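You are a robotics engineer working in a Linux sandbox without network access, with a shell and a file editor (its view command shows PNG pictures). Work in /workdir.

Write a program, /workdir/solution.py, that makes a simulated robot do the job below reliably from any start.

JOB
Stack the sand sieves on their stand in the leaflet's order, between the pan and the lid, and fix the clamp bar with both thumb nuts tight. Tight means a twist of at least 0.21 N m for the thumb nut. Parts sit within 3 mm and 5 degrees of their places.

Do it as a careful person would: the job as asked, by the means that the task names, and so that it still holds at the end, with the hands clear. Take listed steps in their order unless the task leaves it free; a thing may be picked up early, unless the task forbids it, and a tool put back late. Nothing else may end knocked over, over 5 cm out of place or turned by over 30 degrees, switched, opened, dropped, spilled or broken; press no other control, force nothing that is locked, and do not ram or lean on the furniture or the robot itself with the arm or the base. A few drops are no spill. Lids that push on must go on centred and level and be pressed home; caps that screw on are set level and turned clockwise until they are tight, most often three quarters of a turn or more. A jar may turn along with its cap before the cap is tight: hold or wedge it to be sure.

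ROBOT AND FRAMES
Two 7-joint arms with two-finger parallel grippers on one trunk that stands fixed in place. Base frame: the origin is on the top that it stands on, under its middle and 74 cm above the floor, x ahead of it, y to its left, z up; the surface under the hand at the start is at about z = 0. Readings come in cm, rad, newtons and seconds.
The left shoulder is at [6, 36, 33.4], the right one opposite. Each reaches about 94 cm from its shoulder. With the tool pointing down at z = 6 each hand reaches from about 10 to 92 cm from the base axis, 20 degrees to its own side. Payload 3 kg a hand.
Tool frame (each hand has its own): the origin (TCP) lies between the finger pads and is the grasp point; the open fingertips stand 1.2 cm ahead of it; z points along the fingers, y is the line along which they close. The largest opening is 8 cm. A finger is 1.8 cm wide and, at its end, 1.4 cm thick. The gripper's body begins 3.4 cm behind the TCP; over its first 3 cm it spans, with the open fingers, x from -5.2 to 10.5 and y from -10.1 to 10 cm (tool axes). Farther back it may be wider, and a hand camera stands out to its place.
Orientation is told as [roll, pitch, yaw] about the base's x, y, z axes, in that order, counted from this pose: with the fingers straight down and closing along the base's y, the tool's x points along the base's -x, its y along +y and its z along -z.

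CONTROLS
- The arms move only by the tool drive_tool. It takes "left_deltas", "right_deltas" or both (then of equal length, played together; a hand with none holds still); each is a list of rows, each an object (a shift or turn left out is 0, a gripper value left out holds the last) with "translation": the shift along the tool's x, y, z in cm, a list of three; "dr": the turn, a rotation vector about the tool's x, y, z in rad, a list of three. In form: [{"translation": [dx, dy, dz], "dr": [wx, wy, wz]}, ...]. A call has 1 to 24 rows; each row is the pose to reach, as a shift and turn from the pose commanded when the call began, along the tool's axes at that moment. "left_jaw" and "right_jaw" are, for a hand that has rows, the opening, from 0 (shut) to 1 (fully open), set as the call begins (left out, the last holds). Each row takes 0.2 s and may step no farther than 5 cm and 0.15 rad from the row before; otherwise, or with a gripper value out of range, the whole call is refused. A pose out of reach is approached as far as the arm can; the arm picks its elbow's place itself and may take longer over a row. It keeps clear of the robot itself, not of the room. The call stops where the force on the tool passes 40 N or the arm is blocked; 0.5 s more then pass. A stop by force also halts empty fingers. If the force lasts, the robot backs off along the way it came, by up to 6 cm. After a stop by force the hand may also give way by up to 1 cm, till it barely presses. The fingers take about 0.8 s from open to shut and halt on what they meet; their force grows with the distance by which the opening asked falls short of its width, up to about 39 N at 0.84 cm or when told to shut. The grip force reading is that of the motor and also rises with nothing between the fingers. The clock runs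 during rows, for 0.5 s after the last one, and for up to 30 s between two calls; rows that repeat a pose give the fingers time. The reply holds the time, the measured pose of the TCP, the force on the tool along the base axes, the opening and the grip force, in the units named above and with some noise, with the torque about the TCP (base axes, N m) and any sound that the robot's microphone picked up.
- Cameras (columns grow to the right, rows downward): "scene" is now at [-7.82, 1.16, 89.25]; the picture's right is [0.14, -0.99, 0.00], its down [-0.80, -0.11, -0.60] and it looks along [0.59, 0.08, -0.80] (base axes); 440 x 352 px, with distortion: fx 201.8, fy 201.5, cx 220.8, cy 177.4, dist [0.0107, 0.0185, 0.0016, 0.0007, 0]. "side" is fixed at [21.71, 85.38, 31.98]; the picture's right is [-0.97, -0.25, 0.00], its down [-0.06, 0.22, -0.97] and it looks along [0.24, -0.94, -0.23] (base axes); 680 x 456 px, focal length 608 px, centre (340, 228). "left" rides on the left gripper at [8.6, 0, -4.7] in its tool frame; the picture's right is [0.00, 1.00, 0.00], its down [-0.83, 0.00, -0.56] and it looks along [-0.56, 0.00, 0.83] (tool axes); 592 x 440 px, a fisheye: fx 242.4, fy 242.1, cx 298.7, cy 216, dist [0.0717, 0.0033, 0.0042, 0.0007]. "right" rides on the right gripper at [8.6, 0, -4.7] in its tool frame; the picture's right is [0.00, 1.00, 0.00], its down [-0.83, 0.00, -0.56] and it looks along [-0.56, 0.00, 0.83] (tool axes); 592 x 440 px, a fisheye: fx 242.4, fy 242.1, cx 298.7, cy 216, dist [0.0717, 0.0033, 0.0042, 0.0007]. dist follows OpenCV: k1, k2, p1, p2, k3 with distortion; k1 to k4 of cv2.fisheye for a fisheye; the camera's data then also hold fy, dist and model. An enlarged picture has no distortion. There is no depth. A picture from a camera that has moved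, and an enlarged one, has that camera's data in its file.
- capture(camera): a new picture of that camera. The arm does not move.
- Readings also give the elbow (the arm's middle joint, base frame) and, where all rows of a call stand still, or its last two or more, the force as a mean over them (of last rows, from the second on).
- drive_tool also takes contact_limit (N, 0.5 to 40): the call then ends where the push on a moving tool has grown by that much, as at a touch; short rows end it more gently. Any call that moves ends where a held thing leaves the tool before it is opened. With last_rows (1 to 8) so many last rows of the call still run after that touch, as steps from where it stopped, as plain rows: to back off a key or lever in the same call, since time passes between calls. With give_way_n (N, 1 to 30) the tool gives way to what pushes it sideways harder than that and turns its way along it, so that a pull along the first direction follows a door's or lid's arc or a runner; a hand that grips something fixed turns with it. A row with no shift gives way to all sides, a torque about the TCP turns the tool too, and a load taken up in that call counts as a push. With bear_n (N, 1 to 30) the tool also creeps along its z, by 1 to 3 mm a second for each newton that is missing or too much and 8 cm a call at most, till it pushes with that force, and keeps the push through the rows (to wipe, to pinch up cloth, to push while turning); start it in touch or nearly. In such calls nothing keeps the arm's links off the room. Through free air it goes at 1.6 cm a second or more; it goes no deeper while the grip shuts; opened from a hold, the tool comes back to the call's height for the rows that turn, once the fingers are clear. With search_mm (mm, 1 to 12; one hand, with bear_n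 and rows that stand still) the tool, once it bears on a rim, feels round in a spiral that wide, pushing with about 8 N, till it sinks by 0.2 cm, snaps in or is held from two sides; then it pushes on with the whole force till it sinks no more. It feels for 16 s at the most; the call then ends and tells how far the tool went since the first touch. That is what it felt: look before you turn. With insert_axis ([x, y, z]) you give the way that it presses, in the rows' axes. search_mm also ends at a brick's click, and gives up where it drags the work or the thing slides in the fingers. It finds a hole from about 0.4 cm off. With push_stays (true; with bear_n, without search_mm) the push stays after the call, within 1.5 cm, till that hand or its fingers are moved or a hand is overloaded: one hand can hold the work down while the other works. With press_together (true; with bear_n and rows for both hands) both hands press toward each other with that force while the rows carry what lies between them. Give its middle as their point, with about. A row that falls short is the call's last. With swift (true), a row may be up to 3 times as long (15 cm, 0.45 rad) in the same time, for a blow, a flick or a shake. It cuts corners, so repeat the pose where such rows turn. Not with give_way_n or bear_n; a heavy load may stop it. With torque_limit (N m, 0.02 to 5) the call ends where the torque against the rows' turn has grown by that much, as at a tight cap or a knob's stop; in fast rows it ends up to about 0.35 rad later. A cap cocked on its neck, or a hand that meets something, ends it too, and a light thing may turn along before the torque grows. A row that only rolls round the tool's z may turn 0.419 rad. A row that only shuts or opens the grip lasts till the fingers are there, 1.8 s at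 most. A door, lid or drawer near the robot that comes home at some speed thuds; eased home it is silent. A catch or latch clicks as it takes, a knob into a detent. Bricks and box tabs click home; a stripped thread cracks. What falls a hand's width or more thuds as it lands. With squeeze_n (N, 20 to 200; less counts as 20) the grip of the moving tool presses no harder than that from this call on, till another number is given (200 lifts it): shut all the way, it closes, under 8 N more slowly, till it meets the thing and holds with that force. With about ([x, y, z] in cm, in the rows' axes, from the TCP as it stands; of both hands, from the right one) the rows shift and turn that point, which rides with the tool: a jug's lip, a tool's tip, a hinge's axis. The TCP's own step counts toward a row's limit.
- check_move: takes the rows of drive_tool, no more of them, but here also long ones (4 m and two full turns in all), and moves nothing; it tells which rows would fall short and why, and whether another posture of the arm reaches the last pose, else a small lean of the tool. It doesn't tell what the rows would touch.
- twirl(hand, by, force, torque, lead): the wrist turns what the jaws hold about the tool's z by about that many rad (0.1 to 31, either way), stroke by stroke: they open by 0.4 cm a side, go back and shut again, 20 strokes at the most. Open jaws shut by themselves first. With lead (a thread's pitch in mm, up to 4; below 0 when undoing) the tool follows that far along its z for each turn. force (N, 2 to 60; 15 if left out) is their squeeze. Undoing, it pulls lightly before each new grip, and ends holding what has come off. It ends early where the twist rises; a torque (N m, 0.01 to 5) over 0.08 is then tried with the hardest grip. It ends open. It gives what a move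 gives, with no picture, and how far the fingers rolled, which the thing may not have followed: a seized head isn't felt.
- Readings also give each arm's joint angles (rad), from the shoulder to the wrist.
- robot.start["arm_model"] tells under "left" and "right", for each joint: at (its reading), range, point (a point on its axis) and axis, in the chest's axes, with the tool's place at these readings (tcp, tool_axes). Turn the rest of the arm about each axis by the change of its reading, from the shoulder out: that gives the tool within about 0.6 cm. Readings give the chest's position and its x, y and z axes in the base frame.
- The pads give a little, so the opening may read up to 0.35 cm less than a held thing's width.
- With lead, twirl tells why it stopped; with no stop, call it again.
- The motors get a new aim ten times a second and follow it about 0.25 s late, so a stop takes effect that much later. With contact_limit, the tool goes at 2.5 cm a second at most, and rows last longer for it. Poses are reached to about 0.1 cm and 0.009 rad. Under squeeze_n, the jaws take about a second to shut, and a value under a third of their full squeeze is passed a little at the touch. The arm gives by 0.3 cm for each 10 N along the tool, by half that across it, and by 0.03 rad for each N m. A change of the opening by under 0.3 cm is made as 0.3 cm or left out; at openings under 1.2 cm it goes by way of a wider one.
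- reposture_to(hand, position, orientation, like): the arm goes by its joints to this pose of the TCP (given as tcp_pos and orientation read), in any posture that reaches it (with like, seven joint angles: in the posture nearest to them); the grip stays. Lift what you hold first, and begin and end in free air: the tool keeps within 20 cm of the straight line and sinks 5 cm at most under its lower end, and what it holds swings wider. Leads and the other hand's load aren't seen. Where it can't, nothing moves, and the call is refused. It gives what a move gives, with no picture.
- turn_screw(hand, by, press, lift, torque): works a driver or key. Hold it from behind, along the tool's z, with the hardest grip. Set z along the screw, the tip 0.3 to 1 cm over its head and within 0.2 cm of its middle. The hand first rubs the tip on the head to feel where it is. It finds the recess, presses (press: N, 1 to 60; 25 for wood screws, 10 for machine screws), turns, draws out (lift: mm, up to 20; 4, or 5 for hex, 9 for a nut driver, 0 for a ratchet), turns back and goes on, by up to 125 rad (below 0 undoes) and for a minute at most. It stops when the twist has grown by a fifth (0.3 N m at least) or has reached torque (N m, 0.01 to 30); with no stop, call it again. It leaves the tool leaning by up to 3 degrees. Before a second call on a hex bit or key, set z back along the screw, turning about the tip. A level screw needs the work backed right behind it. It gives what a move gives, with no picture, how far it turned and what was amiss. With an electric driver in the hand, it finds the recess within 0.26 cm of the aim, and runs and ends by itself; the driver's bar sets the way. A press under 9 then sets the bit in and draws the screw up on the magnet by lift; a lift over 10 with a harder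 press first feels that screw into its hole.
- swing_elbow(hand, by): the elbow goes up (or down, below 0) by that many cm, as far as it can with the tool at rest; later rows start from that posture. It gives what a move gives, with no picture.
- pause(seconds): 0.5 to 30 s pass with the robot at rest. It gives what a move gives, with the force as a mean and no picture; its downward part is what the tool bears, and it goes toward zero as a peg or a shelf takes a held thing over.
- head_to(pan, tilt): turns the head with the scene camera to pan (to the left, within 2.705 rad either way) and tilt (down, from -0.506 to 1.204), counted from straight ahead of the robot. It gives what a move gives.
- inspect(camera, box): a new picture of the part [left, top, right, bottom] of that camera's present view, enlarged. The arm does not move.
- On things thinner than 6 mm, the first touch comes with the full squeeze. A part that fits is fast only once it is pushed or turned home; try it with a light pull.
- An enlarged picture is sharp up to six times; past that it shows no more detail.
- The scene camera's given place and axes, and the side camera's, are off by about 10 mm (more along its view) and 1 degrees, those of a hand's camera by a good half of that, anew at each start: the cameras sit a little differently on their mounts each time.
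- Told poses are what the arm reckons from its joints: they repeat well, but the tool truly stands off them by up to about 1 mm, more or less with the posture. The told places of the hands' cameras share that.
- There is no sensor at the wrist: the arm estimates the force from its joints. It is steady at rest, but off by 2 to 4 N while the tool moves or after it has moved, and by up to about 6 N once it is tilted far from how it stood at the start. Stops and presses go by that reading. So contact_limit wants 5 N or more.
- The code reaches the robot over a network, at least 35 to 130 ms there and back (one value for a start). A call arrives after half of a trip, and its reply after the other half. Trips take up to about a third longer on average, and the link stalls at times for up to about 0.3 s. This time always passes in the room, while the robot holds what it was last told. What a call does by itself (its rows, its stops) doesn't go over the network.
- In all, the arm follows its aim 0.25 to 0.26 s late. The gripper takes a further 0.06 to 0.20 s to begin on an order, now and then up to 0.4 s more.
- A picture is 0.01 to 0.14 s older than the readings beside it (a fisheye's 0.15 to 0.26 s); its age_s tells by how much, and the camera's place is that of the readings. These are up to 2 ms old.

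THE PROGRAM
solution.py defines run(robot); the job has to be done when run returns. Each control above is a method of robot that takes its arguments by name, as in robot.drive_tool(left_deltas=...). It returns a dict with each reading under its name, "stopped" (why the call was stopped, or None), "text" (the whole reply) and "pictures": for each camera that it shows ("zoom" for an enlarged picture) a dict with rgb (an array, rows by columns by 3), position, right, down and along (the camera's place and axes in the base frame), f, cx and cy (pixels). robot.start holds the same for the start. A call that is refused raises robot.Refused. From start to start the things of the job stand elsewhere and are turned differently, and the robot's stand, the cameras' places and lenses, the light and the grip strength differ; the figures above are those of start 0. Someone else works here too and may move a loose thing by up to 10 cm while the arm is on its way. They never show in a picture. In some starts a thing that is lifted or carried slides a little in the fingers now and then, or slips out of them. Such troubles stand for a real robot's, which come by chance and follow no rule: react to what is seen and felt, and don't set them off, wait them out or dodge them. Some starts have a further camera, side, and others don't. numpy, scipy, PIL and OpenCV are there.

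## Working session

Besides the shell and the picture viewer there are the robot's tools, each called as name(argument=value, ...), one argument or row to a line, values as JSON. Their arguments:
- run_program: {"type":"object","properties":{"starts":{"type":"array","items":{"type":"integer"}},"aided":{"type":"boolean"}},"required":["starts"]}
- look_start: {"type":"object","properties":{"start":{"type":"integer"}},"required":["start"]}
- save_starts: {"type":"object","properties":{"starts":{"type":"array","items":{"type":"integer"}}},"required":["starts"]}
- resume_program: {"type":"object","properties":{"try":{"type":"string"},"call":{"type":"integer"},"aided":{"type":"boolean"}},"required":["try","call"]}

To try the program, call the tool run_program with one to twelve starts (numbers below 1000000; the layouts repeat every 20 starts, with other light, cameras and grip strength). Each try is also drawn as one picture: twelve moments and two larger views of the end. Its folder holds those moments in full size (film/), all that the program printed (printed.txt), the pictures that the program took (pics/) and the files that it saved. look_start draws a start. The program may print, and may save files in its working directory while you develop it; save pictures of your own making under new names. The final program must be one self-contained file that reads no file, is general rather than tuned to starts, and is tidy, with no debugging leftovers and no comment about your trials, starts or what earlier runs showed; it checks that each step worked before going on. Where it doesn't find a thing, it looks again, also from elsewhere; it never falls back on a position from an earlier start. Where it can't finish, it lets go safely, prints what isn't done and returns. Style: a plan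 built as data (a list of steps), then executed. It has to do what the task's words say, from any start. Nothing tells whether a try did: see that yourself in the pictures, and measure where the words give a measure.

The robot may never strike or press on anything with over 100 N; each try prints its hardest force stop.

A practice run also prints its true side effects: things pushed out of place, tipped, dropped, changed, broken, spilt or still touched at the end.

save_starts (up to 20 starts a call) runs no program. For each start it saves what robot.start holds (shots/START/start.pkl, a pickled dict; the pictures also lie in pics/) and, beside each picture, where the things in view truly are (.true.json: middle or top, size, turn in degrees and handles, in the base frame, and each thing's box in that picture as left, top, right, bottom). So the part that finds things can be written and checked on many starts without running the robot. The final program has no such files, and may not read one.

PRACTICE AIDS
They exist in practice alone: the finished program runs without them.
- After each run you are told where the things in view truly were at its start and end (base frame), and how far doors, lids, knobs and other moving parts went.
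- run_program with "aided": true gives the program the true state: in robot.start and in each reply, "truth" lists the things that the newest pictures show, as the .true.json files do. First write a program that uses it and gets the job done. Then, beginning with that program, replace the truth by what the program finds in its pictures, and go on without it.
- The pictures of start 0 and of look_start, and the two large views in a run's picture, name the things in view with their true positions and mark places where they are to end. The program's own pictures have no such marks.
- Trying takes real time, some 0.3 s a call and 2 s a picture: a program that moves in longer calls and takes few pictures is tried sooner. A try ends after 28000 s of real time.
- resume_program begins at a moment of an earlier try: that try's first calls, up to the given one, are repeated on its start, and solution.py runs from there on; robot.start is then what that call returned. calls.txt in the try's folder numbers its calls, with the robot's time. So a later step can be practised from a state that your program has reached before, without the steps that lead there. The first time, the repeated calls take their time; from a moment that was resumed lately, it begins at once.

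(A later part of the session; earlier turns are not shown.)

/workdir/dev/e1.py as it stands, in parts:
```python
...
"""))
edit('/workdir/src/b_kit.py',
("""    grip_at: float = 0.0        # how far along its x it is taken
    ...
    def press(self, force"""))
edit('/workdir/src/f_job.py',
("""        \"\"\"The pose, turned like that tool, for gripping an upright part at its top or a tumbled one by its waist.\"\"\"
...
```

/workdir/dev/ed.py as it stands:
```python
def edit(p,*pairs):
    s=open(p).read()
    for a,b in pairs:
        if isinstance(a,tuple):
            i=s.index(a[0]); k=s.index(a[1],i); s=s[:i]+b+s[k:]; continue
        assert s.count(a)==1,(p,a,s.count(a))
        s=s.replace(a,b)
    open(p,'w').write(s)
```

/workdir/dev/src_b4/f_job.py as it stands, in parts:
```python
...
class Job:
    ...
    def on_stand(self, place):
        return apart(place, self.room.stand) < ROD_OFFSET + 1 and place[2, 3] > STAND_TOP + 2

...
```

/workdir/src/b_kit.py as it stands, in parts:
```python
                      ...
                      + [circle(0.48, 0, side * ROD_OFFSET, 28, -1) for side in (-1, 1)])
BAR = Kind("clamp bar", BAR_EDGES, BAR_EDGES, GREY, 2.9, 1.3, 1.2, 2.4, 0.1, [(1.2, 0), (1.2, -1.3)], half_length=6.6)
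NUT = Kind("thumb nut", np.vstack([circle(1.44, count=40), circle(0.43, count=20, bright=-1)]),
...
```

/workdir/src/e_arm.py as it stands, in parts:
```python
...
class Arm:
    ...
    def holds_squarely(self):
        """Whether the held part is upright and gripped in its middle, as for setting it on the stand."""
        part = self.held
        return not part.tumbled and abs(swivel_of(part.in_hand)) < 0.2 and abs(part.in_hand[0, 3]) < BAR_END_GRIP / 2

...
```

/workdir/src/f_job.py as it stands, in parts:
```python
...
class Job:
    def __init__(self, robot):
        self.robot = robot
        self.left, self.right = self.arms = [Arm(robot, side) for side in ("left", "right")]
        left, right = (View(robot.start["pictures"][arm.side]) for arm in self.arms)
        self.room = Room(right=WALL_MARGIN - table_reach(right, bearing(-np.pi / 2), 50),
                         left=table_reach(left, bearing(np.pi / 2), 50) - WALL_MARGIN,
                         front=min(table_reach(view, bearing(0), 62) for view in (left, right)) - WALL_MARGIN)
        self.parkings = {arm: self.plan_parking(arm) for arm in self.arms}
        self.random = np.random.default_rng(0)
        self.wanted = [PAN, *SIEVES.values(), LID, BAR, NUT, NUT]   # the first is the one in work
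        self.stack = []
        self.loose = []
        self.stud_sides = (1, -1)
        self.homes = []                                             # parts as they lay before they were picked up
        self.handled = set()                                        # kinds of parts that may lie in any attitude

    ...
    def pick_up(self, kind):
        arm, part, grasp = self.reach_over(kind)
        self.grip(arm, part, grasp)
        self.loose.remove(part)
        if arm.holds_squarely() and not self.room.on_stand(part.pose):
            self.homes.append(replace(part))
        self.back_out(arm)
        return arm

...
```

run_program(
  starts=[4,6,7,10,12,14],
  aided=true,
)

```text
start 4: the program ran to its end; ended at 1057 s after 663 calls; force stops 0; side effects: sv bar was dropped, not set down; sv nut0 was dropped, not set down; sv nut1 was dropped, not set down; picture: runs/037_start4/film.png
truly, at the start (base frame, cm): sieve stand middle [35.6, -6.8, 9.6], turned -89.0 degrees; sieve pan middle [31.0, -26.7, 2.1], turned 85.0 degrees; blue sieve middle [39.2, 15.5, 2.2], turned 166.0 degrees; green sieve middle [24.8, 27.8, 2.2], turned -78.0 degrees; yellow sieve middle [37.4, 31.0, 2.2], turned -78.0 degrees; purple sieve middle [27.6, 14.1, 2.2], turned -78.0 degrees; red sieve middle [33.1, 22.4, 2.2], turned -78.0 degrees; sieve lid middle [25.5, -39.0, 2.3], turned 115.0 degrees; clamp bar middle [42.4, -38.8, 2.3], turned -115.0 degrees; thumb nut middle [38.2, -31.9, 1.7], turned -115.0 degrees; thumb nut middle [34.4, -40.0, 1.7], turned -115.0 degrees; sieve leaflet middle [62.6, -3.1, 13.3], turned -90.0 degrees; clamp board middle [35.1, -35.4, 1.0], turned -115.0 degrees
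truly, at the end (base frame, cm): sieve stand middle [35.6, -6.8, 9.6], turned -89.0 degrees; sieve pan middle [30.9, -26.9, 2.1], turned 85.0 degrees; blue sieve middle [39.2, 15.5, 2.2], turned 166.0 degrees; green sieve middle [24.8, 27.8, 2.2], turned -78.0 degrees; yellow sieve middle [37.4, 31.0, 2.2], turned -78.0 degrees; purple sieve middle [27.6, 14.1, 2.2], turned -78.0 degrees; red sieve middle [33.1, 22.4, 2.2], turned -78.0 degrees; sieve lid middle [25.6, -38.7, 2.3], turned 115.0 degrees; clamp bar middle [38.5, -16.9, 1.2], turned 9.0 degrees; thumb nut middle [45.1, -22.2, 0.8], turned 100.0 degrees; thumb nut middle [45.1, -22.1, 2.4], turned 43.0 degrees
done [True, False, True, True]

start 6: the program ran to its end; ended at 981 s after 604 calls; force stops 0; side effects: sv nut1 was dropped, not set down; sv bar was dropped, not set down; sv nut0 was dropped, not set down; picture: runs/037_start6/film.png
truly, at the start (base frame, cm): sieve stand middle [36.6, 1.0, 9.6], turned -63.0 degrees; sieve pan middle [28.5, -25.2, 2.1], turned -77.0 degrees; blue sieve middle [42.6, 20.5, 2.2], turned -80.0 degrees; green sieve middle [27.3, 32.5, 2.2], turned -80.0 degrees; yellow sieve middle [38.8, 34.5, 2.2], turned 95.0 degrees; purple sieve middle [29.8, 18.7, 2.2], turned -80.0 degrees; red sieve middle [35.4, 26.8, 2.2], turned -80.0 degrees; sieve lid middle [31.3, -36.9, 2.3], turned -77.0 degrees; clamp bar middle [43.5, -27.8, 2.3], turned -77.0 degrees; thumb nut middle [36.0, -24.9, 1.7], turned -77.0 degrees; thumb nut middle [38.1, -33.7, 1.7], turned -77.0 degrees; sieve leaflet middle [62.4, 12.3, 13.3], turned -91.0 degrees; clamp board middle [35.8, -29.6, 1.0], turned -77.0 degrees; sieve board middle [35.4, 26.8, 0.5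], turned -80.0 degrees
truly, at the end (base frame, cm): sieve stand middle [36.6, 1.0, 9.6], turned -63.0 degrees; sieve pan middle [28.6, -28.3, 2.1], turned -76.0 degrees; blue sieve middle [42.6, 20.5, 2.2], turned -80.0 degrees; green sieve middle [27.3, 32.5, 2.2], turned -80.0 degrees; yellow sieve middle [38.8, 34.5, 2.2], turned 95.0 degrees; purple sieve middle [29.8, 18.7, 2.2], turned -80.0 degrees; red sieve middle [35.4, 26.8, 2.2], turned -80.0 degrees; sieve lid middle [31.3, -36.9, 2.3], turned -77.0 degrees; clamp bar middle [43.6, -27.7, 2.3], turned 103.0 degrees; thumb nut middle [36.4, -19.6, 1.7], turned -61.0 degrees; thumb nut middle [11.7, -5.4, 1.3], turned 144.0 degrees
done [True, True, True, True, True]

start 7: the program crashed; ended at 1325 s after 801 calls; force stops 0; side effects: sv bar is still touched; sv bar was dropped, not set down; picture: runs/037_start7/film.png
truly, at the start (base frame, cm): sieve stand middle [27.0, 10.2, 9.6], turned -76.0 degrees; sieve pan middle [31.4, -12.0, 2.1], turned -97.0 degrees; blue sieve middle [38.4, 29.9, 2.2], turned -99.0 degrees; green sieve middle [27.8, 46.2, 2.2], turned -99.0 degrees; yellow sieve middle [40.7, 44.7, 2.2], turned -99.0 degrees; purple sieve middle [25.7, 32.3, 2.2], turned -99.0 degrees; red sieve middle [33.6, 38.2, 2.2], turned -99.0 degrees; sieve lid middle [30.0, -23.9, 2.3], turned -97.0 degrees; clamp bar middle [42.6, -20.5, 2.3], turned -103.0 degrees; thumb nut middle [38.5, -14.3, 1.7], turned -97.0 degrees; thumb nut middle [37.4, -23.3, 1.7], turned -97.0 degrees; sieve leaflet middle [63.0, 9.5, 13.3], turned -90.0 degrees; sieve board middle [33.6, 38.2, 0.5], turned -99.0 degrees; clamp board middle [36.7, -18.7, 1.0], turned -97.0 degrees
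truly, at the end (base frame, cm): sieve stand middle [27.0, 10.2, 9.6], turned -76.0 degrees; sieve pan middle [31.4, -12.2, 2.1], turned -97.0 degrees; blue sieve middle [38.4, 29.9, 2.2], turned -99.0 degrees; green sieve middle [27.8, 46.2, 2.2], turned -99.0 degrees; yellow sieve middle [40.7, 44.7, 2.2], turned -99.0 degrees; purple sieve middle [25.7, 32.3, 2.2], turned -99.0 degrees; red sieve middle [33.6, 38.2, 2.2], turned -99.0 degrees; sieve lid middle [29.9, -24.1, 2.3], turned -97.0 degrees; clamp bar middle [40.4, -8.0, 2.1], turned 167.0 degrees; thumb nut middle [38.8, -11.9, 1.7], turned -65.0 degrees; thumb nut middle [37.4, -23.5, 1.7], turned -97.0 degrees; clamp board middle [36.6, -18.8, 1.0], turned -97.0 degrees; sieve leaflet middle [63.0, 9.5, 13.3], turned -90.0 degrees
out of time

start 10: the program ran to its end; ended at 1092 s after 673 calls; force stops 0; side effects: sv bar was dropped, not set down; sv nut1 was dropped, not set down; sv nut0 was dropped, not set down; picture: runs/037_start10/film.png
truly, at the start (base frame, cm): sieve stand middle [24.7, 1.2, 9.6], turned 120.0 degrees; sieve pan middle [24.9, -20.7, 2.1], turned -82.0 degrees; blue sieve middle [36.3, 21.0, 2.2], turned -96.0 degrees; green sieve middle [25.0, 36.8, 2.2], turned -96.0 degrees; yellow sieve middle [37.9, 35.9, 2.2], turned -96.0 degrees; purple sieve middle [23.4, 22.9, 2.2], turned -96.0 degrees; red sieve middle [31.2, 29.1, 2.2], turned -96.0 degrees; sieve lid middle [26.6, -32.6, 2.3], turned -82.0 degrees; clamp bar middle [39.6, -24.7, 2.3], turned -82.0 degrees; thumb nut middle [33.6, -20.7, 1.7], turned -108.0 degrees; thumb nut middle [33.7, -30.1, 1.7], turned -82.0 degrees; sieve leaflet middle [57.5, -2.3, 13.3], turned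 -90.0 degrees; sieve board middle [31.2, 29.1, 0.5], turned -96.0 degrees; clamp board middle [31.7, -25.8, 1.0], turned -82.0 degrees
truly, at the end (base frame, cm): sieve stand middle [24.7, 1.2, 9.6], turned 120.0 degrees; sieve pan middle [25.1, -21.0, 2.1], turned -83.0 degrees; blue sieve middle [36.3, 21.0, 2.2], turned -96.0 degrees; green sieve middle [25.0, 36.8, 2.2], turned -96.0 degrees; yellow sieve middle [37.9, 35.9, 2.2], turned -96.0 degrees; purple sieve middle [23.4, 22.9, 2.2], turned -96.0 degrees; red sieve middle [31.2, 29.1, 2.2], turned -96.0 degrees; sieve lid middle [26.6, -32.9, 2.3], turned -83.0 degrees; clamp bar middle [36.9, -12.3, 1.0], turned -14.0 degrees; thumb nut middle [36.0, -44.5, 0.8], turned 66.0 degrees; thumb nut middle [3.6, -19.4, 0.8], turned -28.0 degrees
done [True, True, True, True, True]

start 12: the program ran to its end; ended at 912 s after 532 calls; force stops 0; side effects: sv nut0 was dropped, not set down; sv bar was dropped, not set down; picture: runs/037_start12/film.png
truly, at the start (base frame, cm): sieve stand middle [33.7, 1.8, 9.6], turned -91.0 degrees; sieve pan middle [30.2, -23.0, 2.1], turned -92.0 degrees; blue sieve middle [43.0, 19.3, 2.2], turned -94.0 degrees; green sieve middle [31.2, 34.8, 2.2], turned -94.0 degrees; yellow sieve middle [46.0, 32.2, 2.2], turned -77.0 degrees; purple sieve middle [30.1, 20.8, 2.2], turned -94.0 degrees; red sieve middle [37.6, 27.3, 2.2], turned -94.0 degrees; sieve lid middle [29.7, -35.0, 2.3], turned -92.0 degrees; clamp bar middle [43.9, -29.6, 2.3], turned -92.0 degrees; thumb nut middle [37.4, -24.8, 1.7], turned -92.0 degrees; thumb nut middle [37.1, -33.8, 1.7], turned -92.0 degrees; sieve leaflet middle [63.0, -0.5, 13.3], turned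 -90.0 degrees; sieve board middle [37.6, 27.3, 0.5], turned -94.0 degrees
truly, at the end (base frame, cm): sieve stand middle [33.7, 1.8, 9.6], turned -91.0 degrees; sieve pan middle [30.2, -23.0, 2.1], turned -92.0 degrees; blue sieve middle [43.0, 19.3, 2.2], turned -94.0 degrees; green sieve middle [31.2, 34.8, 2.2], turned -94.0 degrees; yellow sieve middle [46.0, 32.2, 2.2], turned -77.0 degrees; purple sieve middle [30.1, 20.8, 2.2], turned -94.0 degrees; red sieve middle [37.6, 27.3, 2.2], turned -94.0 degrees; sieve lid middle [29.7, -35.0, 2.3], turned -92.0 degrees; clamp bar middle [41.6, 7.1, 1.6], turned 66.0 degrees; thumb nut middle [42.1, -14.8, 0.8], turned 132.0 degrees; thumb nut middle [39.5, -20.9, 1.7], turned -13.0 degrees
done [True, False, True, True]

start 14: the program crashed; ended at 1351 s after 911 calls; force stops 1, the hardest at 40 N; side effects: sv nut0 was dropped, not set down; sv nut1 was dropped, not set down; sv bar was dropped, not set down; picture: runs/037_start14/film.png
truly, at the start (base frame, cm): sieve stand middle [37.4, 2.7, 9.6], turned -74.0 degrees; sieve pan middle [30.6, -17.8, 2.1], turned -101.0 degrees; blue sieve middle [43.7, 26.1, 2.2], turned -95.0 degrees; green sieve middle [32.2, 41.8, 2.2], turned -95.0 degrees; yellow sieve middle [45.1, 41.1, 2.2], turned -95.0 degrees; purple sieve middle [30.8, 27.9, 2.2], turned -95.0 degrees; red sieve middle [38.5, 34.2, 2.2], turned -95.0 degrees; sieve lid middle [28.3, -29.5, 2.3], turned -101.0 degrees; clamp bar middle [43.2, -26.4, 2.3], turned -101.0 degrees; thumb nut middle [37.2, -22.1, 1.7], turned -85.0 degrees; thumb nut middle [35.7, -29.5, 1.7], turned -101.0 degrees; sieve board middle [38.5, 34.2, 0.5], turned -95.0 degrees; sieve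 leaflet middle [63.0, 4.5, 13.3], turned -90.0 degrees; clamp board middle [35.4, -24.8, 1.0], turned -101.0 degrees
truly, at the end (base frame, cm): sieve stand middle [37.4, 2.7, 9.6], turned -74.0 degrees; sieve pan middle [30.8, -17.6, 2.1], turned -101.0 degrees; blue sieve middle [43.7, 26.1, 2.2], turned -95.0 degrees; green sieve middle [32.2, 41.8, 2.2], turned -95.0 degrees; yellow sieve middle [45.1, 41.1, 2.2], turned -95.0 degrees; purple sieve middle [30.8, 27.9, 2.2], turned -95.0 degrees; red sieve middle [38.5, 34.2, 2.2], turned -95.0 degrees; sieve lid middle [28.5, -29.4, 2.3], turned -101.0 degrees; clamp bar middle [43.0, -16.9, 2.1], turned 8.0 degrees; thumb nut middle [41.1, -3.7, 2.9], turned 42.0 degrees; thumb nut middle [41.8, -15.4, 2.2], turned 160.0 degrees; sieve leaflet middle [63.0, 4.5, 13.3], turned -90.0 degrees; sieve board middle [38.5, 34.2, 0.5], turned -95.0 degrees; clamp board middle [35.6, -24.6, 1.0], turned -101.0 degrees
out of time
```

```bash
cd /workdir; for s in 4 6 7 10 12 14; do echo "== $s"; grep PRINT runs/037_start$s/log.txt | grep -v 'not seen in the fingers' | sed -E "s/Trouble in '[^']*'://; s/PRINT//" | cut -c1-130; done
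```

```text
== 4
77  DROP clamp bar [([36.9, -25.0, 1.6], 158.0, 0)] 27
175   the right hand stopped at [ 36.9 -25.    2.1]: stopped in row 1 (right hand): the force on the tool changed by as much as wa
311  RESULT clamp bar True
341    put_back [([36.9, -24.9, 1.6], 158.0, 0)]
392   the right hand stopped at [ 37.  -24.9   2.1]: stopped in row 1 (right hand): the force on the tool changed by as much as wa
495  DROP clamp bar [([38.7, -17.3, 1.2], 11.0, 90)] 175
960   the clamp bar is nowhere to be seen
1467   the clamp bar is nowhere to be seen
1467  RESULT clamp bar False
1520  DROP thumb nut [([45.2, -22.1, 0.8], -118.0, 0), ([34.4, -39.8, 1.7], -115.0, 0)] 484
1772  RESULT thumb nut True
1802    put_back [([45.1, -22.2, 0.8], 100.0, 0), ([34.4, -39.8, 1.7], -115.0, 0)]
1952  DROP thumb nut [([45.1, -22.2, 0.8], 100.0, 0), ([42.5, -37.6, 1.7], -155.0, 0)] 588
2127  RESULT thumb nut True
2155    put_back [([45.1, -22.2, 0.8], 100.0, 0), ([45.1, -22.1, 2.4], 43.0, 0)]
2158  done [True, False, True, True]
== 6
77  DROP clamp bar [([41.2, -14.7, 0.9], -175.0, 17)] 27
225    put_back [([43.6, -27.7, 2.3], 103.0, 0)]
305  RESULT clamp bar True
335    put_back [([43.6, -27.7, 2.3], 103.0, 0)]
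393  DROP clamp bar [([45.1, -8.6, 0.7], -168.0, 180)] 142
593    hand_over [([31.9, -12.0, 50.3], 135.0, 1)]
630  RESULT clamp bar True
654    put_back [([43.6, -27.7, 2.3], 103.0, 0)]
706  DROP clamp bar [([43.3, -9.4, 0.7], -174.0, 180)] 264
873    hand_over [([31.9, -12.0, 50.4], 135.0, 1)]
901  RESULT clamp bar True
921    put_back [([43.6, -27.7, 2.3], 103.0, 0)]
965  DROP thumb nut [([36.0, -25.1, 1.7], -77.0, 0), ([11.7, -5.4, 1.3], 144.0, 90)] 388
1147   the right arm found no clear route to [ 36.  -25.1   7.7]
1347  RESULT thumb nut True
1381    put_back [([36.1, -25.1, 1.7], -87.0, 0), ([11.7, -5.4, 1.3], 144.0, 90)]
1545  DROP thumb nut [([36.3, -19.7, 1.7], -49.0, 0), ([11.7, -5.4, 1.3], 144.0, 90)] 510
1778  RESULT thumb nut True
1811    put_back [([36.4, -19.6, 1.7], -61.0, 0), ([11.7, -5.4, 1.3], 144.0, 90)]
1814  done [True, True, True, True, True]
== 7
73  DROP clamp bar [([40.5, -8.3, 1.6], 156.0, 0)] 28
232  RESULT clamp bar True
265    put_back [([40.6, -8.3, 1.6], -24.0, 0)]
321  DROP clamp bar [([36.9, -1.5, 0.7], 12.0, 180)] 120
534    hand_over [([32.0, -11.8, 50.3], -90.0, 1)]
589  RESULT clamp bar True
608    put_back [([42.7, -20.5, 2.3], -103.0, 0)]
660  DROP clamp bar [([40.1, -8.4, 2.1], 166.0, 90)] 248
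1070   the clamp bar is nowhere to be seen
1506   the clamp bar is nowhere to be seen
1879   the clamp bar is nowhere to be seen
1879  RESULT clamp bar False
1925  DROP thumb nut [([38.7, -12.0, 1.7], -77.0, 0), ([37.4, -23.5, 1.7], -97.0, 0)] 631
2079   the hand met something on its way down to the thumb nut
2218   the hand met something on its way down to the thumb nut
2389  RESULT thumb nut True
2419    put_back [([38.8, -11.9, 1.7], -65.0, 0), ([37.4, -23.5, 1.7], -97.0, 0)]
2514   the hand met something on its way down to the thumb nut
== 10
73  DROP clamp bar [([37.6, -14.4, 1.6], 163.0, 0)] 26
221  RESULT clamp bar True
255    put_back [([37.6, -14.4, 1.6], 163.0, 0)]
319  DROP clamp bar [([37.5, -11.0, 1.0], 148.0, 6)] 119
453   the right hand stopped at [ 37.4 -10.8  10.6]: stopped in row 3 (right hand): the held thing left the tool; the commanded po
558  RESULT clamp bar True
590    put_back [([37.6, -14.4, 1.6], 163.0, 0)]
729  DROP clamp bar [([33.2, -8.1, 0.7], -152.0, 0)] 277
845    put_back [([37.0, -12.3, 1.0], 166.0, 10)]
861   the right hand stopped at [ 36.9 -12.2   1.8]: stopped in row 1 (right hand): the force on the tool changed by as much as wa
951  RESULT clamp bar True
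976    put_back [([37.0, -12.3, 1.0], -12.0, 10)]
1037  DROP thumb nut [([46.5, -3.1, 0.8], -30.0, 180), ([33.6, -30.6, 1.7], -83.0, 0)] 424
1288  RESULT thumb nut True
1314    put_back [([46.5, -3.1, 0.8], -30.0, 180), ([33.8, -21.2, 1.7], -104.0, 0)]
1473  DROP thumb nut [([46.5, -3.1, 0.8], -30.0, 180), ([3.6, -19.4, 0.8], -28.0, 0)] 532
1771    hand_over [([32.0, -12.0, 50.1], -153.0, 1), ([3.6, -19.4, 0.8], -28.0, 0)]
1800    put_back [([33.7, -21.2, 1.7], 73.0, 0), ([3.6, -19.4, 0.8], -28.0, 0)]
1884  RESULT thumb nut True
1943  done [True, True, True, True, True]
== 12
74  DROP clamp bar [([40.4, -7.7, 0.7], -171.0, 180)] 26
228   the right arm stopped at [ 44.9 -10.2  19.7]: stopped (right hand): the held thing left the tool; the commanded pose is now 
457  RESULT clamp bar True
484    put_back [([44.1, -12.4, 0.9], -132.0, 4)]
644  DROP clamp bar [([41.6, 7.1, 1.6], 66.0, 17)] 202
732   no hand can take the clamp bar from where it lies to its place
802   no hand can take the clamp bar from where it lies to its place
888   no hand can take the clamp bar from where it lies to its place
888  RESULT clamp bar False
921   the thumb nut is not between the fingers
981  DROP thumb nut [([39.4, -20.8, 1.7], 66.0, 0), ([37.1, -33.8, 1.7], -92.0, 0)] 353
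1220  RESULT thumb nut True
1253    put_back [([39.5, -20.8, 1.7], 47.0, 0), ([37.1, -33.8, 1.7], -92.0, 0)]
1426  DROP thumb nut [([42.1, -14.8, 0.8], 132.0, 180), ([37.1, -33.8, 1.7], -92.0, 0)] 457
1656  RESULT thumb nut True
1691    put_back [([42.1, -14.8, 0.8], 132.0, 180), ([39.5, -20.9, 1.7], -13.0, 0)]
1696  done [True, False, True, True]
== 14
72  DROP clamp bar [([43.4, -13.0, 1.1], -134.0, 6)] 27
328    put_back [([43.2, -26.4, 2.3], 79.0, 0)]
396  RESULT clamp bar True
421    put_back [([43.1, -26.3, 2.3], 79.0, 0)]
483  DROP clamp bar [([44.8, -16.5, 1.6], -45.0, 0)] 167
698  RESULT clamp bar True
722    put_back [([44.8, -16.4, 1.6], -45.0, 0)]
806  DROP clamp bar [([43.0, -16.9, 2.1], 8.0, 90)] 297
1330   the clamp bar is nowhere to be seen
1854   the clamp bar is nowhere to be seen
2295   the clamp bar is nowhere to be seen
2295  RESULT clamp bar False
2335  DROP thumb nut [([41.1, -3.7, 2.9], 42.0, 0), ([36.0, -29.3, 1.7], -101.0, 0)] 792
2529  RESULT thumb nut True
2559    put_back [([41.1, -3.7, 2.9], 42.0, 0), ([37.4, -22.0, 1.7], -21.0, 0)]
2677  DROP thumb nut [([41.1, -3.7, 2.9], 42.0, 0), ([41.8, -15.4, 2.2], 160.0, 68)] 896
```

```bash
cd /workdir/dev; python3 - <<'E'
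from ed import edit
edit('/workdir/src/b_kit.py',("2.9, 1.3, 1.2, 2.4, 0.1, [","2.9, 1.3, 1.2, 2.4, -0.1, ["))
edit('/workdir/src/f_job.py',
("""        if arm.holds_squarely() and not self.room.on_stand(part.pose):
""","""        if arm.holds_squarely() and all(home.kind is not kind for home in self.homes):
"""),
("# parts as they lay before they were picked up","# parts as they lay when first picked up"))
E
cd ..; dev/build.sh dev/logger.py dev/x1.py
```

```text
1900 solution.py
```

run_program(
  starts=[16,18,19,22,30,33,23,27,21,25,29,31],
)

```text
start 16: the program ran to its end; ended at 1258 s after 676 calls; force stops 0; side effects: none; picture: runs/038_start16/film.png
truly, at the start (base frame, cm): sieve stand middle [35.5, -6.5, 9.6], turned -81.0 degrees; sieve pan middle [32.6, -26.4, 2.1], turned -96.0 degrees; blue sieve middle [43.5, 16.8, 2.2], turned -81.0 degrees; green sieve middle [28.3, 29.1, 2.2], turned -81.0 degrees; yellow sieve middle [41.1, 31.7, 2.2], turned -81.0 degrees; purple sieve middle [30.6, 15.3, 2.2], turned -81.0 degrees; red sieve middle [36.4, 23.3, 2.2], turned -81.0 degrees; sieve lid middle [31.5, -38.4, 2.3], turned -96.0 degrees; clamp bar middle [46.0, -33.7, 2.3], turned -96.0 degrees; thumb nut middle [41.8, -27.0, 1.7], turned -46.0 degrees; thumb nut middle [38.9, -37.6, 1.7], turned -96.0 degrees; sieve leaflet middle [63.0, -5.5, 13.3], turned -90.0 degrees; clamp board middle [38.0, -33.0, 1.0], turned -96.0 degrees; sieve board middle [36.4, 23.3, 0.5], turned -81.0 degrees
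truly, at the end (base frame, cm): sieve stand middle [35.5, -6.6, 9.6], turned -81.0 degrees; sieve pan middle [35.6, -6.6, 3.3], turned 176.0 degrees; blue sieve middle [35.6, -6.6, 5.2], turned -80.0 degrees; green sieve middle [35.6, -6.5, 7.2], turned 104.0 degrees; yellow sieve middle [35.5, -6.5, 9.1], turned 99.0 degrees; purple sieve middle [35.5, -6.6, 11.1], turned -82.0 degrees; red sieve middle [35.5, -6.5, 13.1], turned 99.0 degrees; sieve lid middle [35.6, -6.6, 15.2], turned 134.0 degrees; clamp bar middle [35.6, -6.6, 17.3], turned -81.0 degrees; thumb nut middle [36.5, -12.5, 18.8], turned 70.0 degrees; thumb nut middle [34.6, -0.7, 18.8], turned 23.0 degrees
268 Trouble in 'set the pan on the stand': the right hand stopped at [ 32.7 -26.4  10.5]: stopped in row 3 (right hand): the held thing left the tool; the commanded pose is now the measured one
785 Trouble in 'stack the leaflet's sieve no. 4': the left arm stopped at [38.6  7.1 23.1]: stopped (left hand): the held thing left the tool; the commanded pose is now the measured one
1265 Trouble in 'lay the clamp bar over the studs': the clamp bar did not go down onto its seat
2275 done 665

start 18: the program ran to its end; ended at 1000 s after 522 calls; force stops 0; side effects: none; picture: runs/038_start18/film.png
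truly, at the start (base frame, cm): sieve stand middle [35.5, -0.3, 9.6], turned -81.0 degrees; sieve pan middle [29.7, -23.5, 2.1], turned -105.0 degrees; blue sieve middle [45.1, 20.6, 2.2], turned -87.0 degrees; green sieve middle [31.3, 34.3, 2.2], turned -87.0 degrees; yellow sieve middle [42.9, 35.7, 2.2], turned 168.0 degrees; purple sieve middle [30.3, 19.9, 2.2], turned 2.0 degrees; red sieve middle [38.7, 27.8, 2.2], turned -87.0 degrees; sieve lid middle [26.7, -35.1, 2.3], turned -105.0 degrees; clamp bar middle [41.8, -32.8, 2.3], turned -105.0 degrees; thumb nut middle [36.4, -26.8, 1.7], turned -105.0 degrees; thumb nut middle [34.1, -35.5, 1.7], turned -105.0 degrees; sieve leaflet middle [63.1, -0.3, 13.3], turned -90.0 degrees; sieve board middle [38.7, 27.8, 0.5], turned -87.0 degrees; clamp board middle [34.0, -30.8, 1.0], turned -105.0 degrees
truly, at the end (base frame, cm): sieve stand middle [35.4, -0.3, 9.6], turned -81.0 degrees; sieve pan middle [35.5, -0.3, 3.3], turned 3.0 degrees; blue sieve middle [35.4, -0.3, 5.2], turned -81.0 degrees; green sieve middle [35.4, -0.3, 7.2], turned 88.0 degrees; yellow sieve middle [35.4, -0.3, 9.1], turned 104.0 degrees; purple sieve middle [35.4, -0.3, 11.1], turned 98.0 degrees; red sieve middle [35.4, -0.3, 13.1], turned -81.0 degrees; sieve lid middle [35.5, -0.3, 15.2], turned 85.0 degrees; clamp bar middle [35.4, -0.2, 17.3], turned -82.0 degrees; thumb nut middle [36.3, -6.2, 18.8], turned -80.0 degrees; thumb nut middle [34.5, 5.6, 18.8], turned 143.0 degrees
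1858 done 517

start 19: the program ran to its end; ended at 1205 s after 682 calls; force stops 0; side effects: none; picture: runs/038_start19/film.png
truly, at the start (base frame, cm): sieve stand middle [27.4, 6.8, 9.6], turned -98.0 degrees; sieve pan middle [25.9, -15.8, 2.1], turned -152.0 degrees; blue sieve middle [38.7, 22.5, 2.2], turned -96.0 degrees; green sieve middle [27.2, 38.2, 2.2], turned -96.0 degrees; yellow sieve middle [41.4, 39.5, 2.2], turned 62.0 degrees; purple sieve middle [25.8, 24.2, 2.2], turned -96.0 degrees; red sieve middle [33.5, 30.5, 2.2], turned -96.0 degrees; sieve lid middle [22.3, -27.2, 2.3], turned -38.0 degrees; clamp bar middle [38.1, -24.7, 2.3], turned -99.0 degrees; thumb nut middle [32.2, -19.2, 1.7], turned -99.0 degrees; thumb nut middle [30.8, -28.1, 1.7], turned -99.0 degrees; sieve leaflet middle [58.1, 3.4, 13.3], turned -91.0 degrees; sieve board middle [33.5, 30.5, 0.5], turned -96.0 degrees; clamp board middle [30.2, -23.5, 1.0], turned -99.0 degrees
truly, at the end (base frame, cm): sieve stand middle [27.5, 6.8, 9.6], turned -99.0 degrees; sieve pan middle [27.5, 6.8, 3.3], turned -19.0 degrees; blue sieve middle [27.6, 6.8, 5.2], turned 116.0 degrees; green sieve middle [27.6, 6.8, 7.2], turned 82.0 degrees; yellow sieve middle [27.5, 6.8, 9.1], turned 81.0 degrees; purple sieve middle [27.5, 6.8, 11.1], turned 80.0 degrees; red sieve middle [27.5, 6.8, 13.1], turned 81.0 degrees; sieve lid middle [27.5, 6.8, 15.2], turned 135.0 degrees; clamp bar middle [27.5, 6.8, 17.3], turned -99.0 degrees; thumb nut middle [28.4, 12.7, 18.8], turned -73.0 degrees; thumb nut middle [26.6, 0.9, 18.8], turned 81.0 degrees
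421 Trouble in 'stack the leaflet's sieve no. 1': the blue sieve is not between the fingers
762 Trouble in 'stack the leaflet's sieve no. 4': no hand got over the purple sieve
1585 Trouble in 'screw on the second thumb nut': the right arm found no clear route to [ 32.2 -19.3   7.7]
2174 done 663

start 22: the program ran to its end; ended at 1020 s after 533 calls; force stops 0; side effects: none; picture: runs/038_start22/film.png
truly, at the start (base frame, cm): sieve stand middle [37.5, 0.6, 9.6], turned -81.0 degrees; sieve pan middle [30.2, -22.8, 2.1], turned -107.0 degrees; blue sieve middle [38.4, 21.8, 2.2], turned -97.0 degrees; green sieve middle [27.1, 37.7, 2.2], turned -97.0 degrees; yellow sieve middle [40.1, 36.7, 2.2], turned -97.0 degrees; purple sieve middle [25.5, 23.8, 2.2], turned -97.0 degrees; red sieve middle [33.3, 30.0, 2.2], turned -97.0 degrees; sieve lid middle [25.5, -35.3, 2.3], turned 133.0 degrees; clamp bar middle [41.9, -32.6, 2.3], turned -107.0 degrees; thumb nut middle [37.3, -24.8, 1.7], turned 153.0 degrees; thumb nut middle [34.2, -35.0, 1.7], turned -107.0 degrees; sieve leaflet middle [61.7, -1.4, 13.3], turned -89.0 degrees; sieve board middle [33.3, 30.0, 0.5], turned -97.0 degrees; clamp board middle [34.3, -30.3, 1.0], turned -107.0 degrees
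truly, at the end (base frame, cm): sieve stand middle [37.4, 0.6, 9.6], turned -82.0 degrees; sieve pan middle [37.4, 0.7, 3.3], turned 103.0 degrees; blue sieve middle [37.4, 0.7, 5.2], turned -81.0 degrees; green sieve middle [37.4, 0.7, 7.2], turned -82.0 degrees; yellow sieve middle [37.4, 0.7, 9.1], turned -81.0 degrees; purple sieve middle [37.4, 0.6, 11.1], turned 98.0 degrees; red sieve middle [37.4, 0.6, 13.1], turned 99.0 degrees; sieve lid middle [37.4, 0.5, 15.2], turned -37.0 degrees; clamp bar middle [37.5, 0.6, 17.3], turned -81.0 degrees; thumb nut middle [38.3, -5.3, 18.8], turned 172.0 degrees; thumb nut middle [36.5, 6.5, 18.8], turned 172.0 degrees
1790 done 526

start 30: the program ran to its end; ended at 1007 s after 543 calls; force stops 0; side effects: none; picture: runs/038_start30/film.png
truly, at the start (base frame, cm): sieve stand middle [24.7, 1.2, 9.6], turned 120.0 degrees; sieve pan middle [24.9, -20.7, 2.1], turned -82.0 degrees; blue sieve middle [36.3, 21.0, 2.2], turned -96.0 degrees; green sieve middle [25.0, 36.8, 2.2], turned -96.0 degrees; yellow sieve middle [37.9, 35.9, 2.2], turned -96.0 degrees; purple sieve middle [23.4, 22.9, 2.2], turned -96.0 degrees; red sieve middle [31.2, 29.1, 2.2], turned -96.0 degrees; sieve lid middle [26.6, -32.6, 2.3], turned -82.0 degrees; clamp bar middle [39.6, -24.7, 2.3], turned -82.0 degrees; thumb nut middle [33.6, -20.7, 1.7], turned -108.0 degrees; thumb nut middle [33.7, -30.1, 1.7], turned -82.0 degrees; sieve leaflet middle [57.5, -2.3, 13.3], turned -90.0 degrees; sieve board middle [31.2, 29.1, 0.5], turned -96.0 degrees; clamp board middle [31.7, -25.8, 1.0], turned -82.0 degrees
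truly, at the end (base frame, cm): sieve stand middle [24.7, 1.2, 9.6], turned 120.0 degrees; sieve pan middle [24.7, 1.3, 3.3], turned -150.0 degrees; blue sieve middle [24.7, 1.2, 5.2], turned -59.0 degrees; green sieve middle [24.7, 1.2, 7.2], turned 119.0 degrees; yellow sieve middle [24.7, 1.2, 9.1], turned 120.0 degrees; purple sieve middle [24.7, 1.3, 11.1], turned 119.0 degrees; red sieve middle [24.8, 1.2, 13.1], turned -60.0 degrees; sieve lid middle [24.8, 1.2, 15.2], turned 110.0 degrees; clamp bar middle [24.6, 1.3, 17.3], turned -60.0 degrees; thumb nut middle [27.7, -4.0, 18.8], turned -44.0 degrees; thumb nut middle [21.7, 6.4, 18.8], turned -134.0 degrees
1889 done 538

start 33: the program ran to its end; ended at 1397 s after 687 calls; force stops 0; side effects: none; picture: runs/038_start33/film.png
truly, at the start (base frame, cm): sieve stand middle [25.0, -7.3, 9.6], turned -91.0 degrees; sieve pan middle [25.0, -23.8, 2.1], turned -6.0 degrees; blue sieve middle [35.7, 15.7, 2.2], turned -99.0 degrees; green sieve middle [25.2, 32.1, 2.2], turned -99.0 degrees; yellow sieve middle [38.1, 30.6, 2.2], turned -99.0 degrees; purple sieve middle [22.9, 18.3, 2.2], turned -99.0 degrees; red sieve middle [31.0, 24.1, 2.2], turned -99.0 degrees; sieve lid middle [22.7, -35.8, 2.3], turned -93.0 degrees; clamp bar middle [38.6, -29.1, 2.3], turned 103.0 degrees; thumb nut middle [31.4, -25.1, 1.7], turned -39.0 degrees; thumb nut middle [30.1, -34.7, 1.7], turned -93.0 degrees; sieve leaflet middle [56.5, -9.6, 13.3], turned -91.0 degrees; sieve board middle [31.0, 24.1, 0.5], turned -99.0 degrees; clamp board middle [29.0, -30.1, 1.0], turned -93.0 degrees
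truly, at the end (base frame, cm): sieve stand middle [25.0, -7.3, 9.6], turned -93.0 degrees; sieve pan middle [25.0, -7.3, 3.3], turned -85.0 degrees; blue sieve middle [24.9, -7.3, 5.2], turned 83.0 degrees; green sieve middle [25.0, -7.3, 7.2], turned 88.0 degrees; yellow sieve middle [25.0, -7.3, 9.1], turned -93.0 degrees; purple sieve middle [25.0, -7.3, 11.1], turned -92.0 degrees; red sieve middle [25.0, -7.3, 13.1], turned -92.0 degrees; sieve lid middle [24.9, -7.3, 15.2], turned 67.0 degrees; clamp bar middle [25.0, -7.3, 17.3], turned -93.0 degrees; thumb nut middle [25.3, -1.3, 18.8], turned -109.0 degrees; thumb nut middle [24.6, -13.3, 18.8], turned -78.0 degrees
418 Trouble in 'stack the leaflet's sieve no. 1': the hand met something on its way down to the blue sieve
560 Trouble in 'stack the leaflet's sieve no. 2': the left arm fell short of [25.2 32.2  6.3]
745 Trouble in 'stack the leaflet's sieve no. 3': the left arm stopped at [39.4 25.2 12.3]: stopped (left hand): the held thing left the tool; the commanded pose is now the measured one
2454 done 680

start 23: the program ran to its end; ended at 972 s after 520 calls; force stops 0; side effects: none; picture: runs/038_start23/film.png
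truly, at the start (base frame, cm): sieve stand middle [34.0, 2.2, 9.6], turned -92.0 degrees; sieve pan middle [28.6, -16.3, 2.1], turned 134.0 degrees; blue sieve middle [41.0, 23.3, 2.2], turned -99.0 degrees; green sieve middle [30.4, 39.6, 2.2], turned -99.0 degrees; yellow sieve middle [43.3, 38.1, 2.2], turned -99.0 degrees; purple sieve middle [28.3, 25.8, 2.2], turned -99.0 degrees; red sieve middle [36.3, 31.6, 2.2], turned -99.0 degrees; sieve lid middle [30.1, -28.4, 2.3], turned -91.0 degrees; clamp bar middle [44.2, -22.6, 2.3], turned -91.0 degrees; thumb nut middle [37.5, -18.0, 1.7], turned -91.0 degrees; thumb nut middle [35.6, -28.6, 1.7], turned -3.0 degrees; sieve board middle [36.3, 31.6, 0.5], turned -99.0 degrees; sieve leaflet middle [62.3, 1.5, 13.3], turned -88.0 degrees
truly, at the end (base frame, cm): sieve stand middle [34.0, 2.2, 9.6], turned -92.0 degrees; sieve pan middle [34.1, 2.3, 3.3], turned -7.0 degrees; blue sieve middle [34.1, 2.2, 5.2], turned -93.0 degrees; green sieve middle [34.1, 2.2, 7.2], turned -91.0 degrees; yellow sieve middle [34.1, 2.2, 9.1], turned -92.0 degrees; purple sieve middle [34.1, 2.2, 11.1], turned 89.0 degrees; red sieve middle [34.0, 2.2, 13.1], turned 88.0 degrees; sieve lid middle [34.0, 2.1, 15.2], turned 128.0 degrees; clamp bar middle [34.1, 2.2, 17.3], turned -92.0 degrees; thumb nut middle [33.8, -3.8, 18.8], turned -73.0 degrees; thumb nut middle [34.2, 8.2, 18.8], turned -116.0 degrees
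1768 done 515

start 27: the program ran to its end; ended at 1014 s after 513 calls; force stops 0; side effects: none; picture: runs/038_start27/film.png
truly, at the start (base frame, cm): sieve stand middle [27.0, 10.2, 9.6], turned -76.0 degrees; sieve pan middle [31.4, -12.0, 2.1], turned -97.0 degrees; blue sieve middle [38.4, 29.9, 2.2], turned -99.0 degrees; green sieve middle [27.8, 46.2, 2.2], turned -99.0 degrees; yellow sieve middle [40.7, 44.7, 2.2], turned -99.0 degrees; purple sieve middle [25.6, 32.4, 2.2], turned -99.0 degrees; red sieve middle [33.6, 38.2, 2.2], turned -99.0 degrees; sieve lid middle [30.0, -23.9, 2.3], turned -97.0 degrees; clamp bar middle [42.6, -20.5, 2.3], turned -103.0 degrees; thumb nut middle [38.5, -14.3, 1.7], turned -97.0 degrees; thumb nut middle [37.4, -23.3, 1.7], turned -97.0 degrees; sieve leaflet middle [63.0, 9.5, 13.3], turned -90.0 degrees; clamp board middle [36.7, -18.6, 1.0], turned -97.0 degrees; sieve board middle [33.6, 38.2, 0.5], turned -99.0 degrees
truly, at the end (base frame, cm): sieve stand middle [26.9, 10.2, 9.6], turned -76.0 degrees; sieve pan middle [27.0, 10.2, 3.3], turned -41.0 degrees; blue sieve middle [27.0, 10.2, 5.2], turned -75.0 degrees; green sieve middle [27.0, 10.2, 7.2], turned -77.0 degrees; yellow sieve middle [27.0, 10.2, 9.1], turned -75.0 degrees; purple sieve middle [27.0, 10.2, 11.1], turned 105.0 degrees; red sieve middle [27.0, 10.1, 13.1], turned 105.0 degrees; sieve lid middle [27.0, 10.1, 15.2], turned 99.0 degrees; clamp bar middle [27.0, 10.1, 17.3], turned -76.0 degrees; thumb nut middle [28.4, 4.4, 18.8], turned -34.0 degrees; thumb nut middle [25.5, 16.0, 18.8], turned 57.0 degrees
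1805 done 510

start 21: the program ran to its end; ended at 1064 s after 556 calls; force stops 0; side effects: none; picture: runs/038_start21/film.png
truly, at the start (base frame, cm): sieve stand middle [24.2, -8.8, 9.6], turned -121.0 degrees; sieve pan middle [25.9, -31.9, 2.1], turned 169.0 degrees; blue sieve middle [35.6, 10.9, 2.2], turned -85.0 degrees; green sieve middle [21.4, 24.2, 2.2], turned -85.0 degrees; yellow sieve middle [34.3, 25.9, 2.2], turned -85.0 degrees; purple sieve middle [22.6, 10.2, 2.2], turned -85.0 degrees; red sieve middle [29.0, 17.9, 2.2], turned -85.0 degrees; sieve lid middle [22.2, -45.2, 2.3], turned 163.0 degrees; clamp bar middle [38.4, -39.6, 2.3], turned -93.0 degrees; thumb nut middle [31.9, -34.8, 1.7], turned -93.0 degrees; thumb nut middle [31.4, -43.8, 1.7], turned -93.0 degrees; sieve leaflet middle [56.3, -10.6, 13.3], turned -93.0 degrees; clamp board middle [30.4, -39.2, 1.0], turned -93.0 degrees; sieve board middle [29.0, 17.9, 0.5], turned -85.0 degrees
truly, at the end (base frame, cm): sieve stand middle [24.1, -8.8, 9.6], turned -121.0 degrees; sieve pan middle [24.2, -8.8, 3.3], turned 1.0 degrees; blue sieve middle [24.2, -8.8, 5.2], turned -120.0 degrees; green sieve middle [24.2, -8.7, 7.2], turned 64.0 degrees; yellow sieve middle [24.2, -8.7, 9.1], turned 59.0 degrees; purple sieve middle [24.2, -8.7, 11.1], turned 64.0 degrees; red sieve middle [24.2, -8.7, 13.1], turned -122.0 degrees; sieve lid middle [24.3, -8.7, 15.2], turned 94.0 degrees; clamp bar middle [24.2, -8.8, 17.3], turned -121.0 degrees; thumb nut middle [21.1, -13.9, 18.8], turned -59.0 degrees; thumb nut middle [27.2, -3.6, 18.8], turned 91.0 degrees
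833 Trouble in 'put on the lid': the hand met something on its way down to the lid
1965 done 550

start 25: the program ran to its end; ended at 1198 s after 619 calls; force stops 0; side effects: none; picture: runs/038_start25/film.png
truly, at the start (base frame, cm): sieve stand middle [31.1, -5.1, 9.6], turned -78.0 degrees; sieve pan middle [30.5, -29.0, 2.1], turned -85.0 degrees; blue sieve middle [41.3, 14.6, 2.2], turned 45.0 degrees; green sieve middle [27.3, 29.9, 2.2], turned 40.0 degrees; yellow sieve middle [39.9, 33.1, 2.2], turned 19.0 degrees; purple sieve middle [31.8, 14.8, 2.2], turned 13.0 degrees; red sieve middle [35.7, 22.7, 2.2], turned -81.0 degrees; sieve lid middle [30.4, -41.2, 2.3], turned -10.0 degrees; clamp bar middle [44.9, -33.7, 2.3], turned -85.0 degrees; thumb nut middle [37.9, -29.8, 1.7], turned -85.0 degrees; thumb nut middle [39.8, -40.5, 1.7], turned -156.0 degrees; sieve leaflet middle [63.1, -5.1, 13.3], turned -90.0 degrees; clamp board middle [37.0, -34.4, 1.0], turned -85.0 degrees; sieve board middle [35.7, 22.7, 0.5], turned -81.0 degrees
truly, at the end (base frame, cm): sieve stand middle [31.1, -5.1, 9.6], turned -78.0 degrees; sieve pan middle [31.1, -5.1, 3.3], turned 129.0 degrees; blue sieve middle [31.1, -5.1, 5.2], turned 101.0 degrees; green sieve middle [31.1, -5.2, 7.2], turned -77.0 degrees; yellow sieve middle [31.1, -5.1, 9.1], turned 102.0 degrees; purple sieve middle [31.1, -5.1, 11.1], turned -77.0 degrees; red sieve middle [31.1, -5.1, 13.1], turned -78.0 degrees; sieve lid middle [31.1, -5.1, 15.2], turned -135.0 degrees; clamp bar middle [31.2, -5.1, 17.3], turned -78.0 degrees; thumb nut middle [29.8, 0.8, 18.8], turned -15.0 degrees; thumb nut middle [32.4, -10.9, 18.8], turned -123.0 degrees
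377 Trouble in 'stack the leaflet's sieve no. 1': the left arm stopped at [41.3 14.6 10.5]: stopped (left hand): the held thing left the tool; the commanded pose is now the measured one
659 Trouble in 'stack the leaflet's sieve no. 2': the left arm stopped at [39.9 17.  12.9]: stopped (left hand): the held thing left the tool; the commanded pose is now the measured one
2234 done 619

start 29: the program ran to its end; ended at 1299 s after 699 calls; force stops 0; side effects: none; picture: runs/038_start29/film.png
truly, at the start (base frame, cm): sieve stand middle [37.8, -9.7, 9.6], turned -87.0 degrees; sieve pan middle [26.5, -35.7, 2.1], turned -64.0 degrees; blue sieve middle [41.6, 11.1, 2.2], turned -91.0 degrees; green sieve middle [30.4, 26.7, 2.2], turned 88.0 degrees; yellow sieve middle [42.0, 28.0, 2.2], turned 107.0 degrees; purple sieve middle [28.7, 11.9, 2.2], turned -91.0 degrees; red sieve middle [35.8, 18.7, 2.2], turned -91.0 degrees; sieve lid middle [31.8, -46.5, 2.3], turned -64.0 degrees; clamp bar middle [43.8, -35.3, 2.1], turned 89.0 degrees; thumb nut middle [33.7, -33.8, 1.7], turned -64.0 degrees; thumb nut middle [36.8, -40.6, 1.7], turned 158.0 degrees; sieve leaflet middle [62.1, -17.2, 13.3], turned -91.0 degrees; sieve board middle [35.8, 18.7, 0.5], turned -91.0 degrees; clamp board middle [34.5, -38.4, 1.0], turned -64.0 degrees
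truly, at the end (base frame, cm): sieve stand middle [37.8, -9.7, 9.6], turned -88.0 degrees; sieve pan middle [37.7, -9.8, 3.3], turned 144.0 degrees; blue sieve middle [37.8, -9.8, 5.2], turned -87.0 degrees; green sieve middle [37.8, -9.8, 7.2], turned -87.0 degrees; yellow sieve middle [37.8, -9.8, 9.1], turned -88.0 degrees; purple sieve middle [37.8, -9.8, 11.1], turned -87.0 degrees; red sieve middle [37.7, -9.8, 13.1], turned -89.0 degrees; sieve lid middle [37.7, -9.8, 15.2], turned -122.0 degrees; clamp bar middle [37.8, -9.7, 17.3], turned 92.0 degrees; thumb nut middle [37.5, -3.7, 18.8], turned -179.0 degrees; thumb nut middle [38.0, -15.7, 18.8], turned -144.0 degrees
285 Trouble in 'set the pan on the stand': the right arm stopped at [ 40.  -33.4  11.5]: stopped (right hand): the held thing left the tool; the commanded pose is now the measured one
646 Trouble in 'stack the leaflet's sieve no. 1': the left hand stopped at [41.6 11.2 10.5]: stopped in row 3 (left hand): the held thing left the tool; the commanded pose is now the measured one
1365 Trouble in 'screw on the first thumb nut': the right arm found no clear route to [ 36.7 -40.8   7.7]
2379 done 677

start 31: the program ran to its end; ended at 1131 s after 582 calls; force stops 0; side effects: none; picture: runs/038_start31/film.png
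truly, at the start (base frame, cm): sieve stand middle [32.7, -1.0, 9.6], turned -101.0 degrees; sieve pan middle [28.7, -21.1, 2.1], turned -81.0 degrees; blue sieve middle [43.1, 20.6, 2.2], turned -86.0 degrees; green sieve middle [28.2, 32.6, 2.2], turned -31.0 degrees; yellow sieve middle [43.7, 34.1, 2.2], turned 9.0 degrees; purple sieve middle [30.1, 20.1, 2.2], turned -86.0 degrees; red sieve middle [36.5, 27.6, 2.2], turned -86.0 degrees; sieve lid middle [29.8, -34.0, 2.3], turned 9.0 degrees; clamp bar middle [43.4, -25.0, 2.3], turned -81.0 degrees; thumb nut middle [36.1, -21.5, 1.7], turned -81.0 degrees; thumb nut middle [37.5, -30.4, 1.7], turned -81.0 degrees; sieve leaflet middle [62.7, -0.6, 13.3], turned -91.0 degrees; sieve board middle [36.5, 27.6, 0.5], turned -86.0 degrees; clamp board middle [35.5, -26.2, 1.0], turned -81.0 degrees
truly, at the end (base frame, cm): sieve stand middle [32.6, -1.1, 9.6], turned -102.0 degrees; sieve pan middle [32.7, -1.1, 3.3], turned 148.0 degrees; blue sieve middle [32.6, -1.1, 5.2], turned -101.0 degrees; green sieve middle [32.6, -1.1, 7.2], turned 77.0 degrees; yellow sieve middle [32.6, -1.1, 9.1], turned -102.0 degrees; purple sieve middle [32.6, -1.1, 11.1], turned 73.0 degrees; red sieve middle [32.6, -1.1, 13.1], turned -103.0 degrees; sieve lid middle [32.6, -1.1, 15.2], turned -161.0 degrees; clamp bar middle [32.7, -1.0, 17.3], turned -102.0 degrees; thumb nut middle [31.4, -6.9, 18.8], turned -87.0 degrees; thumb nut middle [33.9, 4.8, 18.8], turned 35.0 degrees
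640 Trouble in 'stack the leaflet's sieve no. 4': no hand got over the purple sieve
2011 done 578
```

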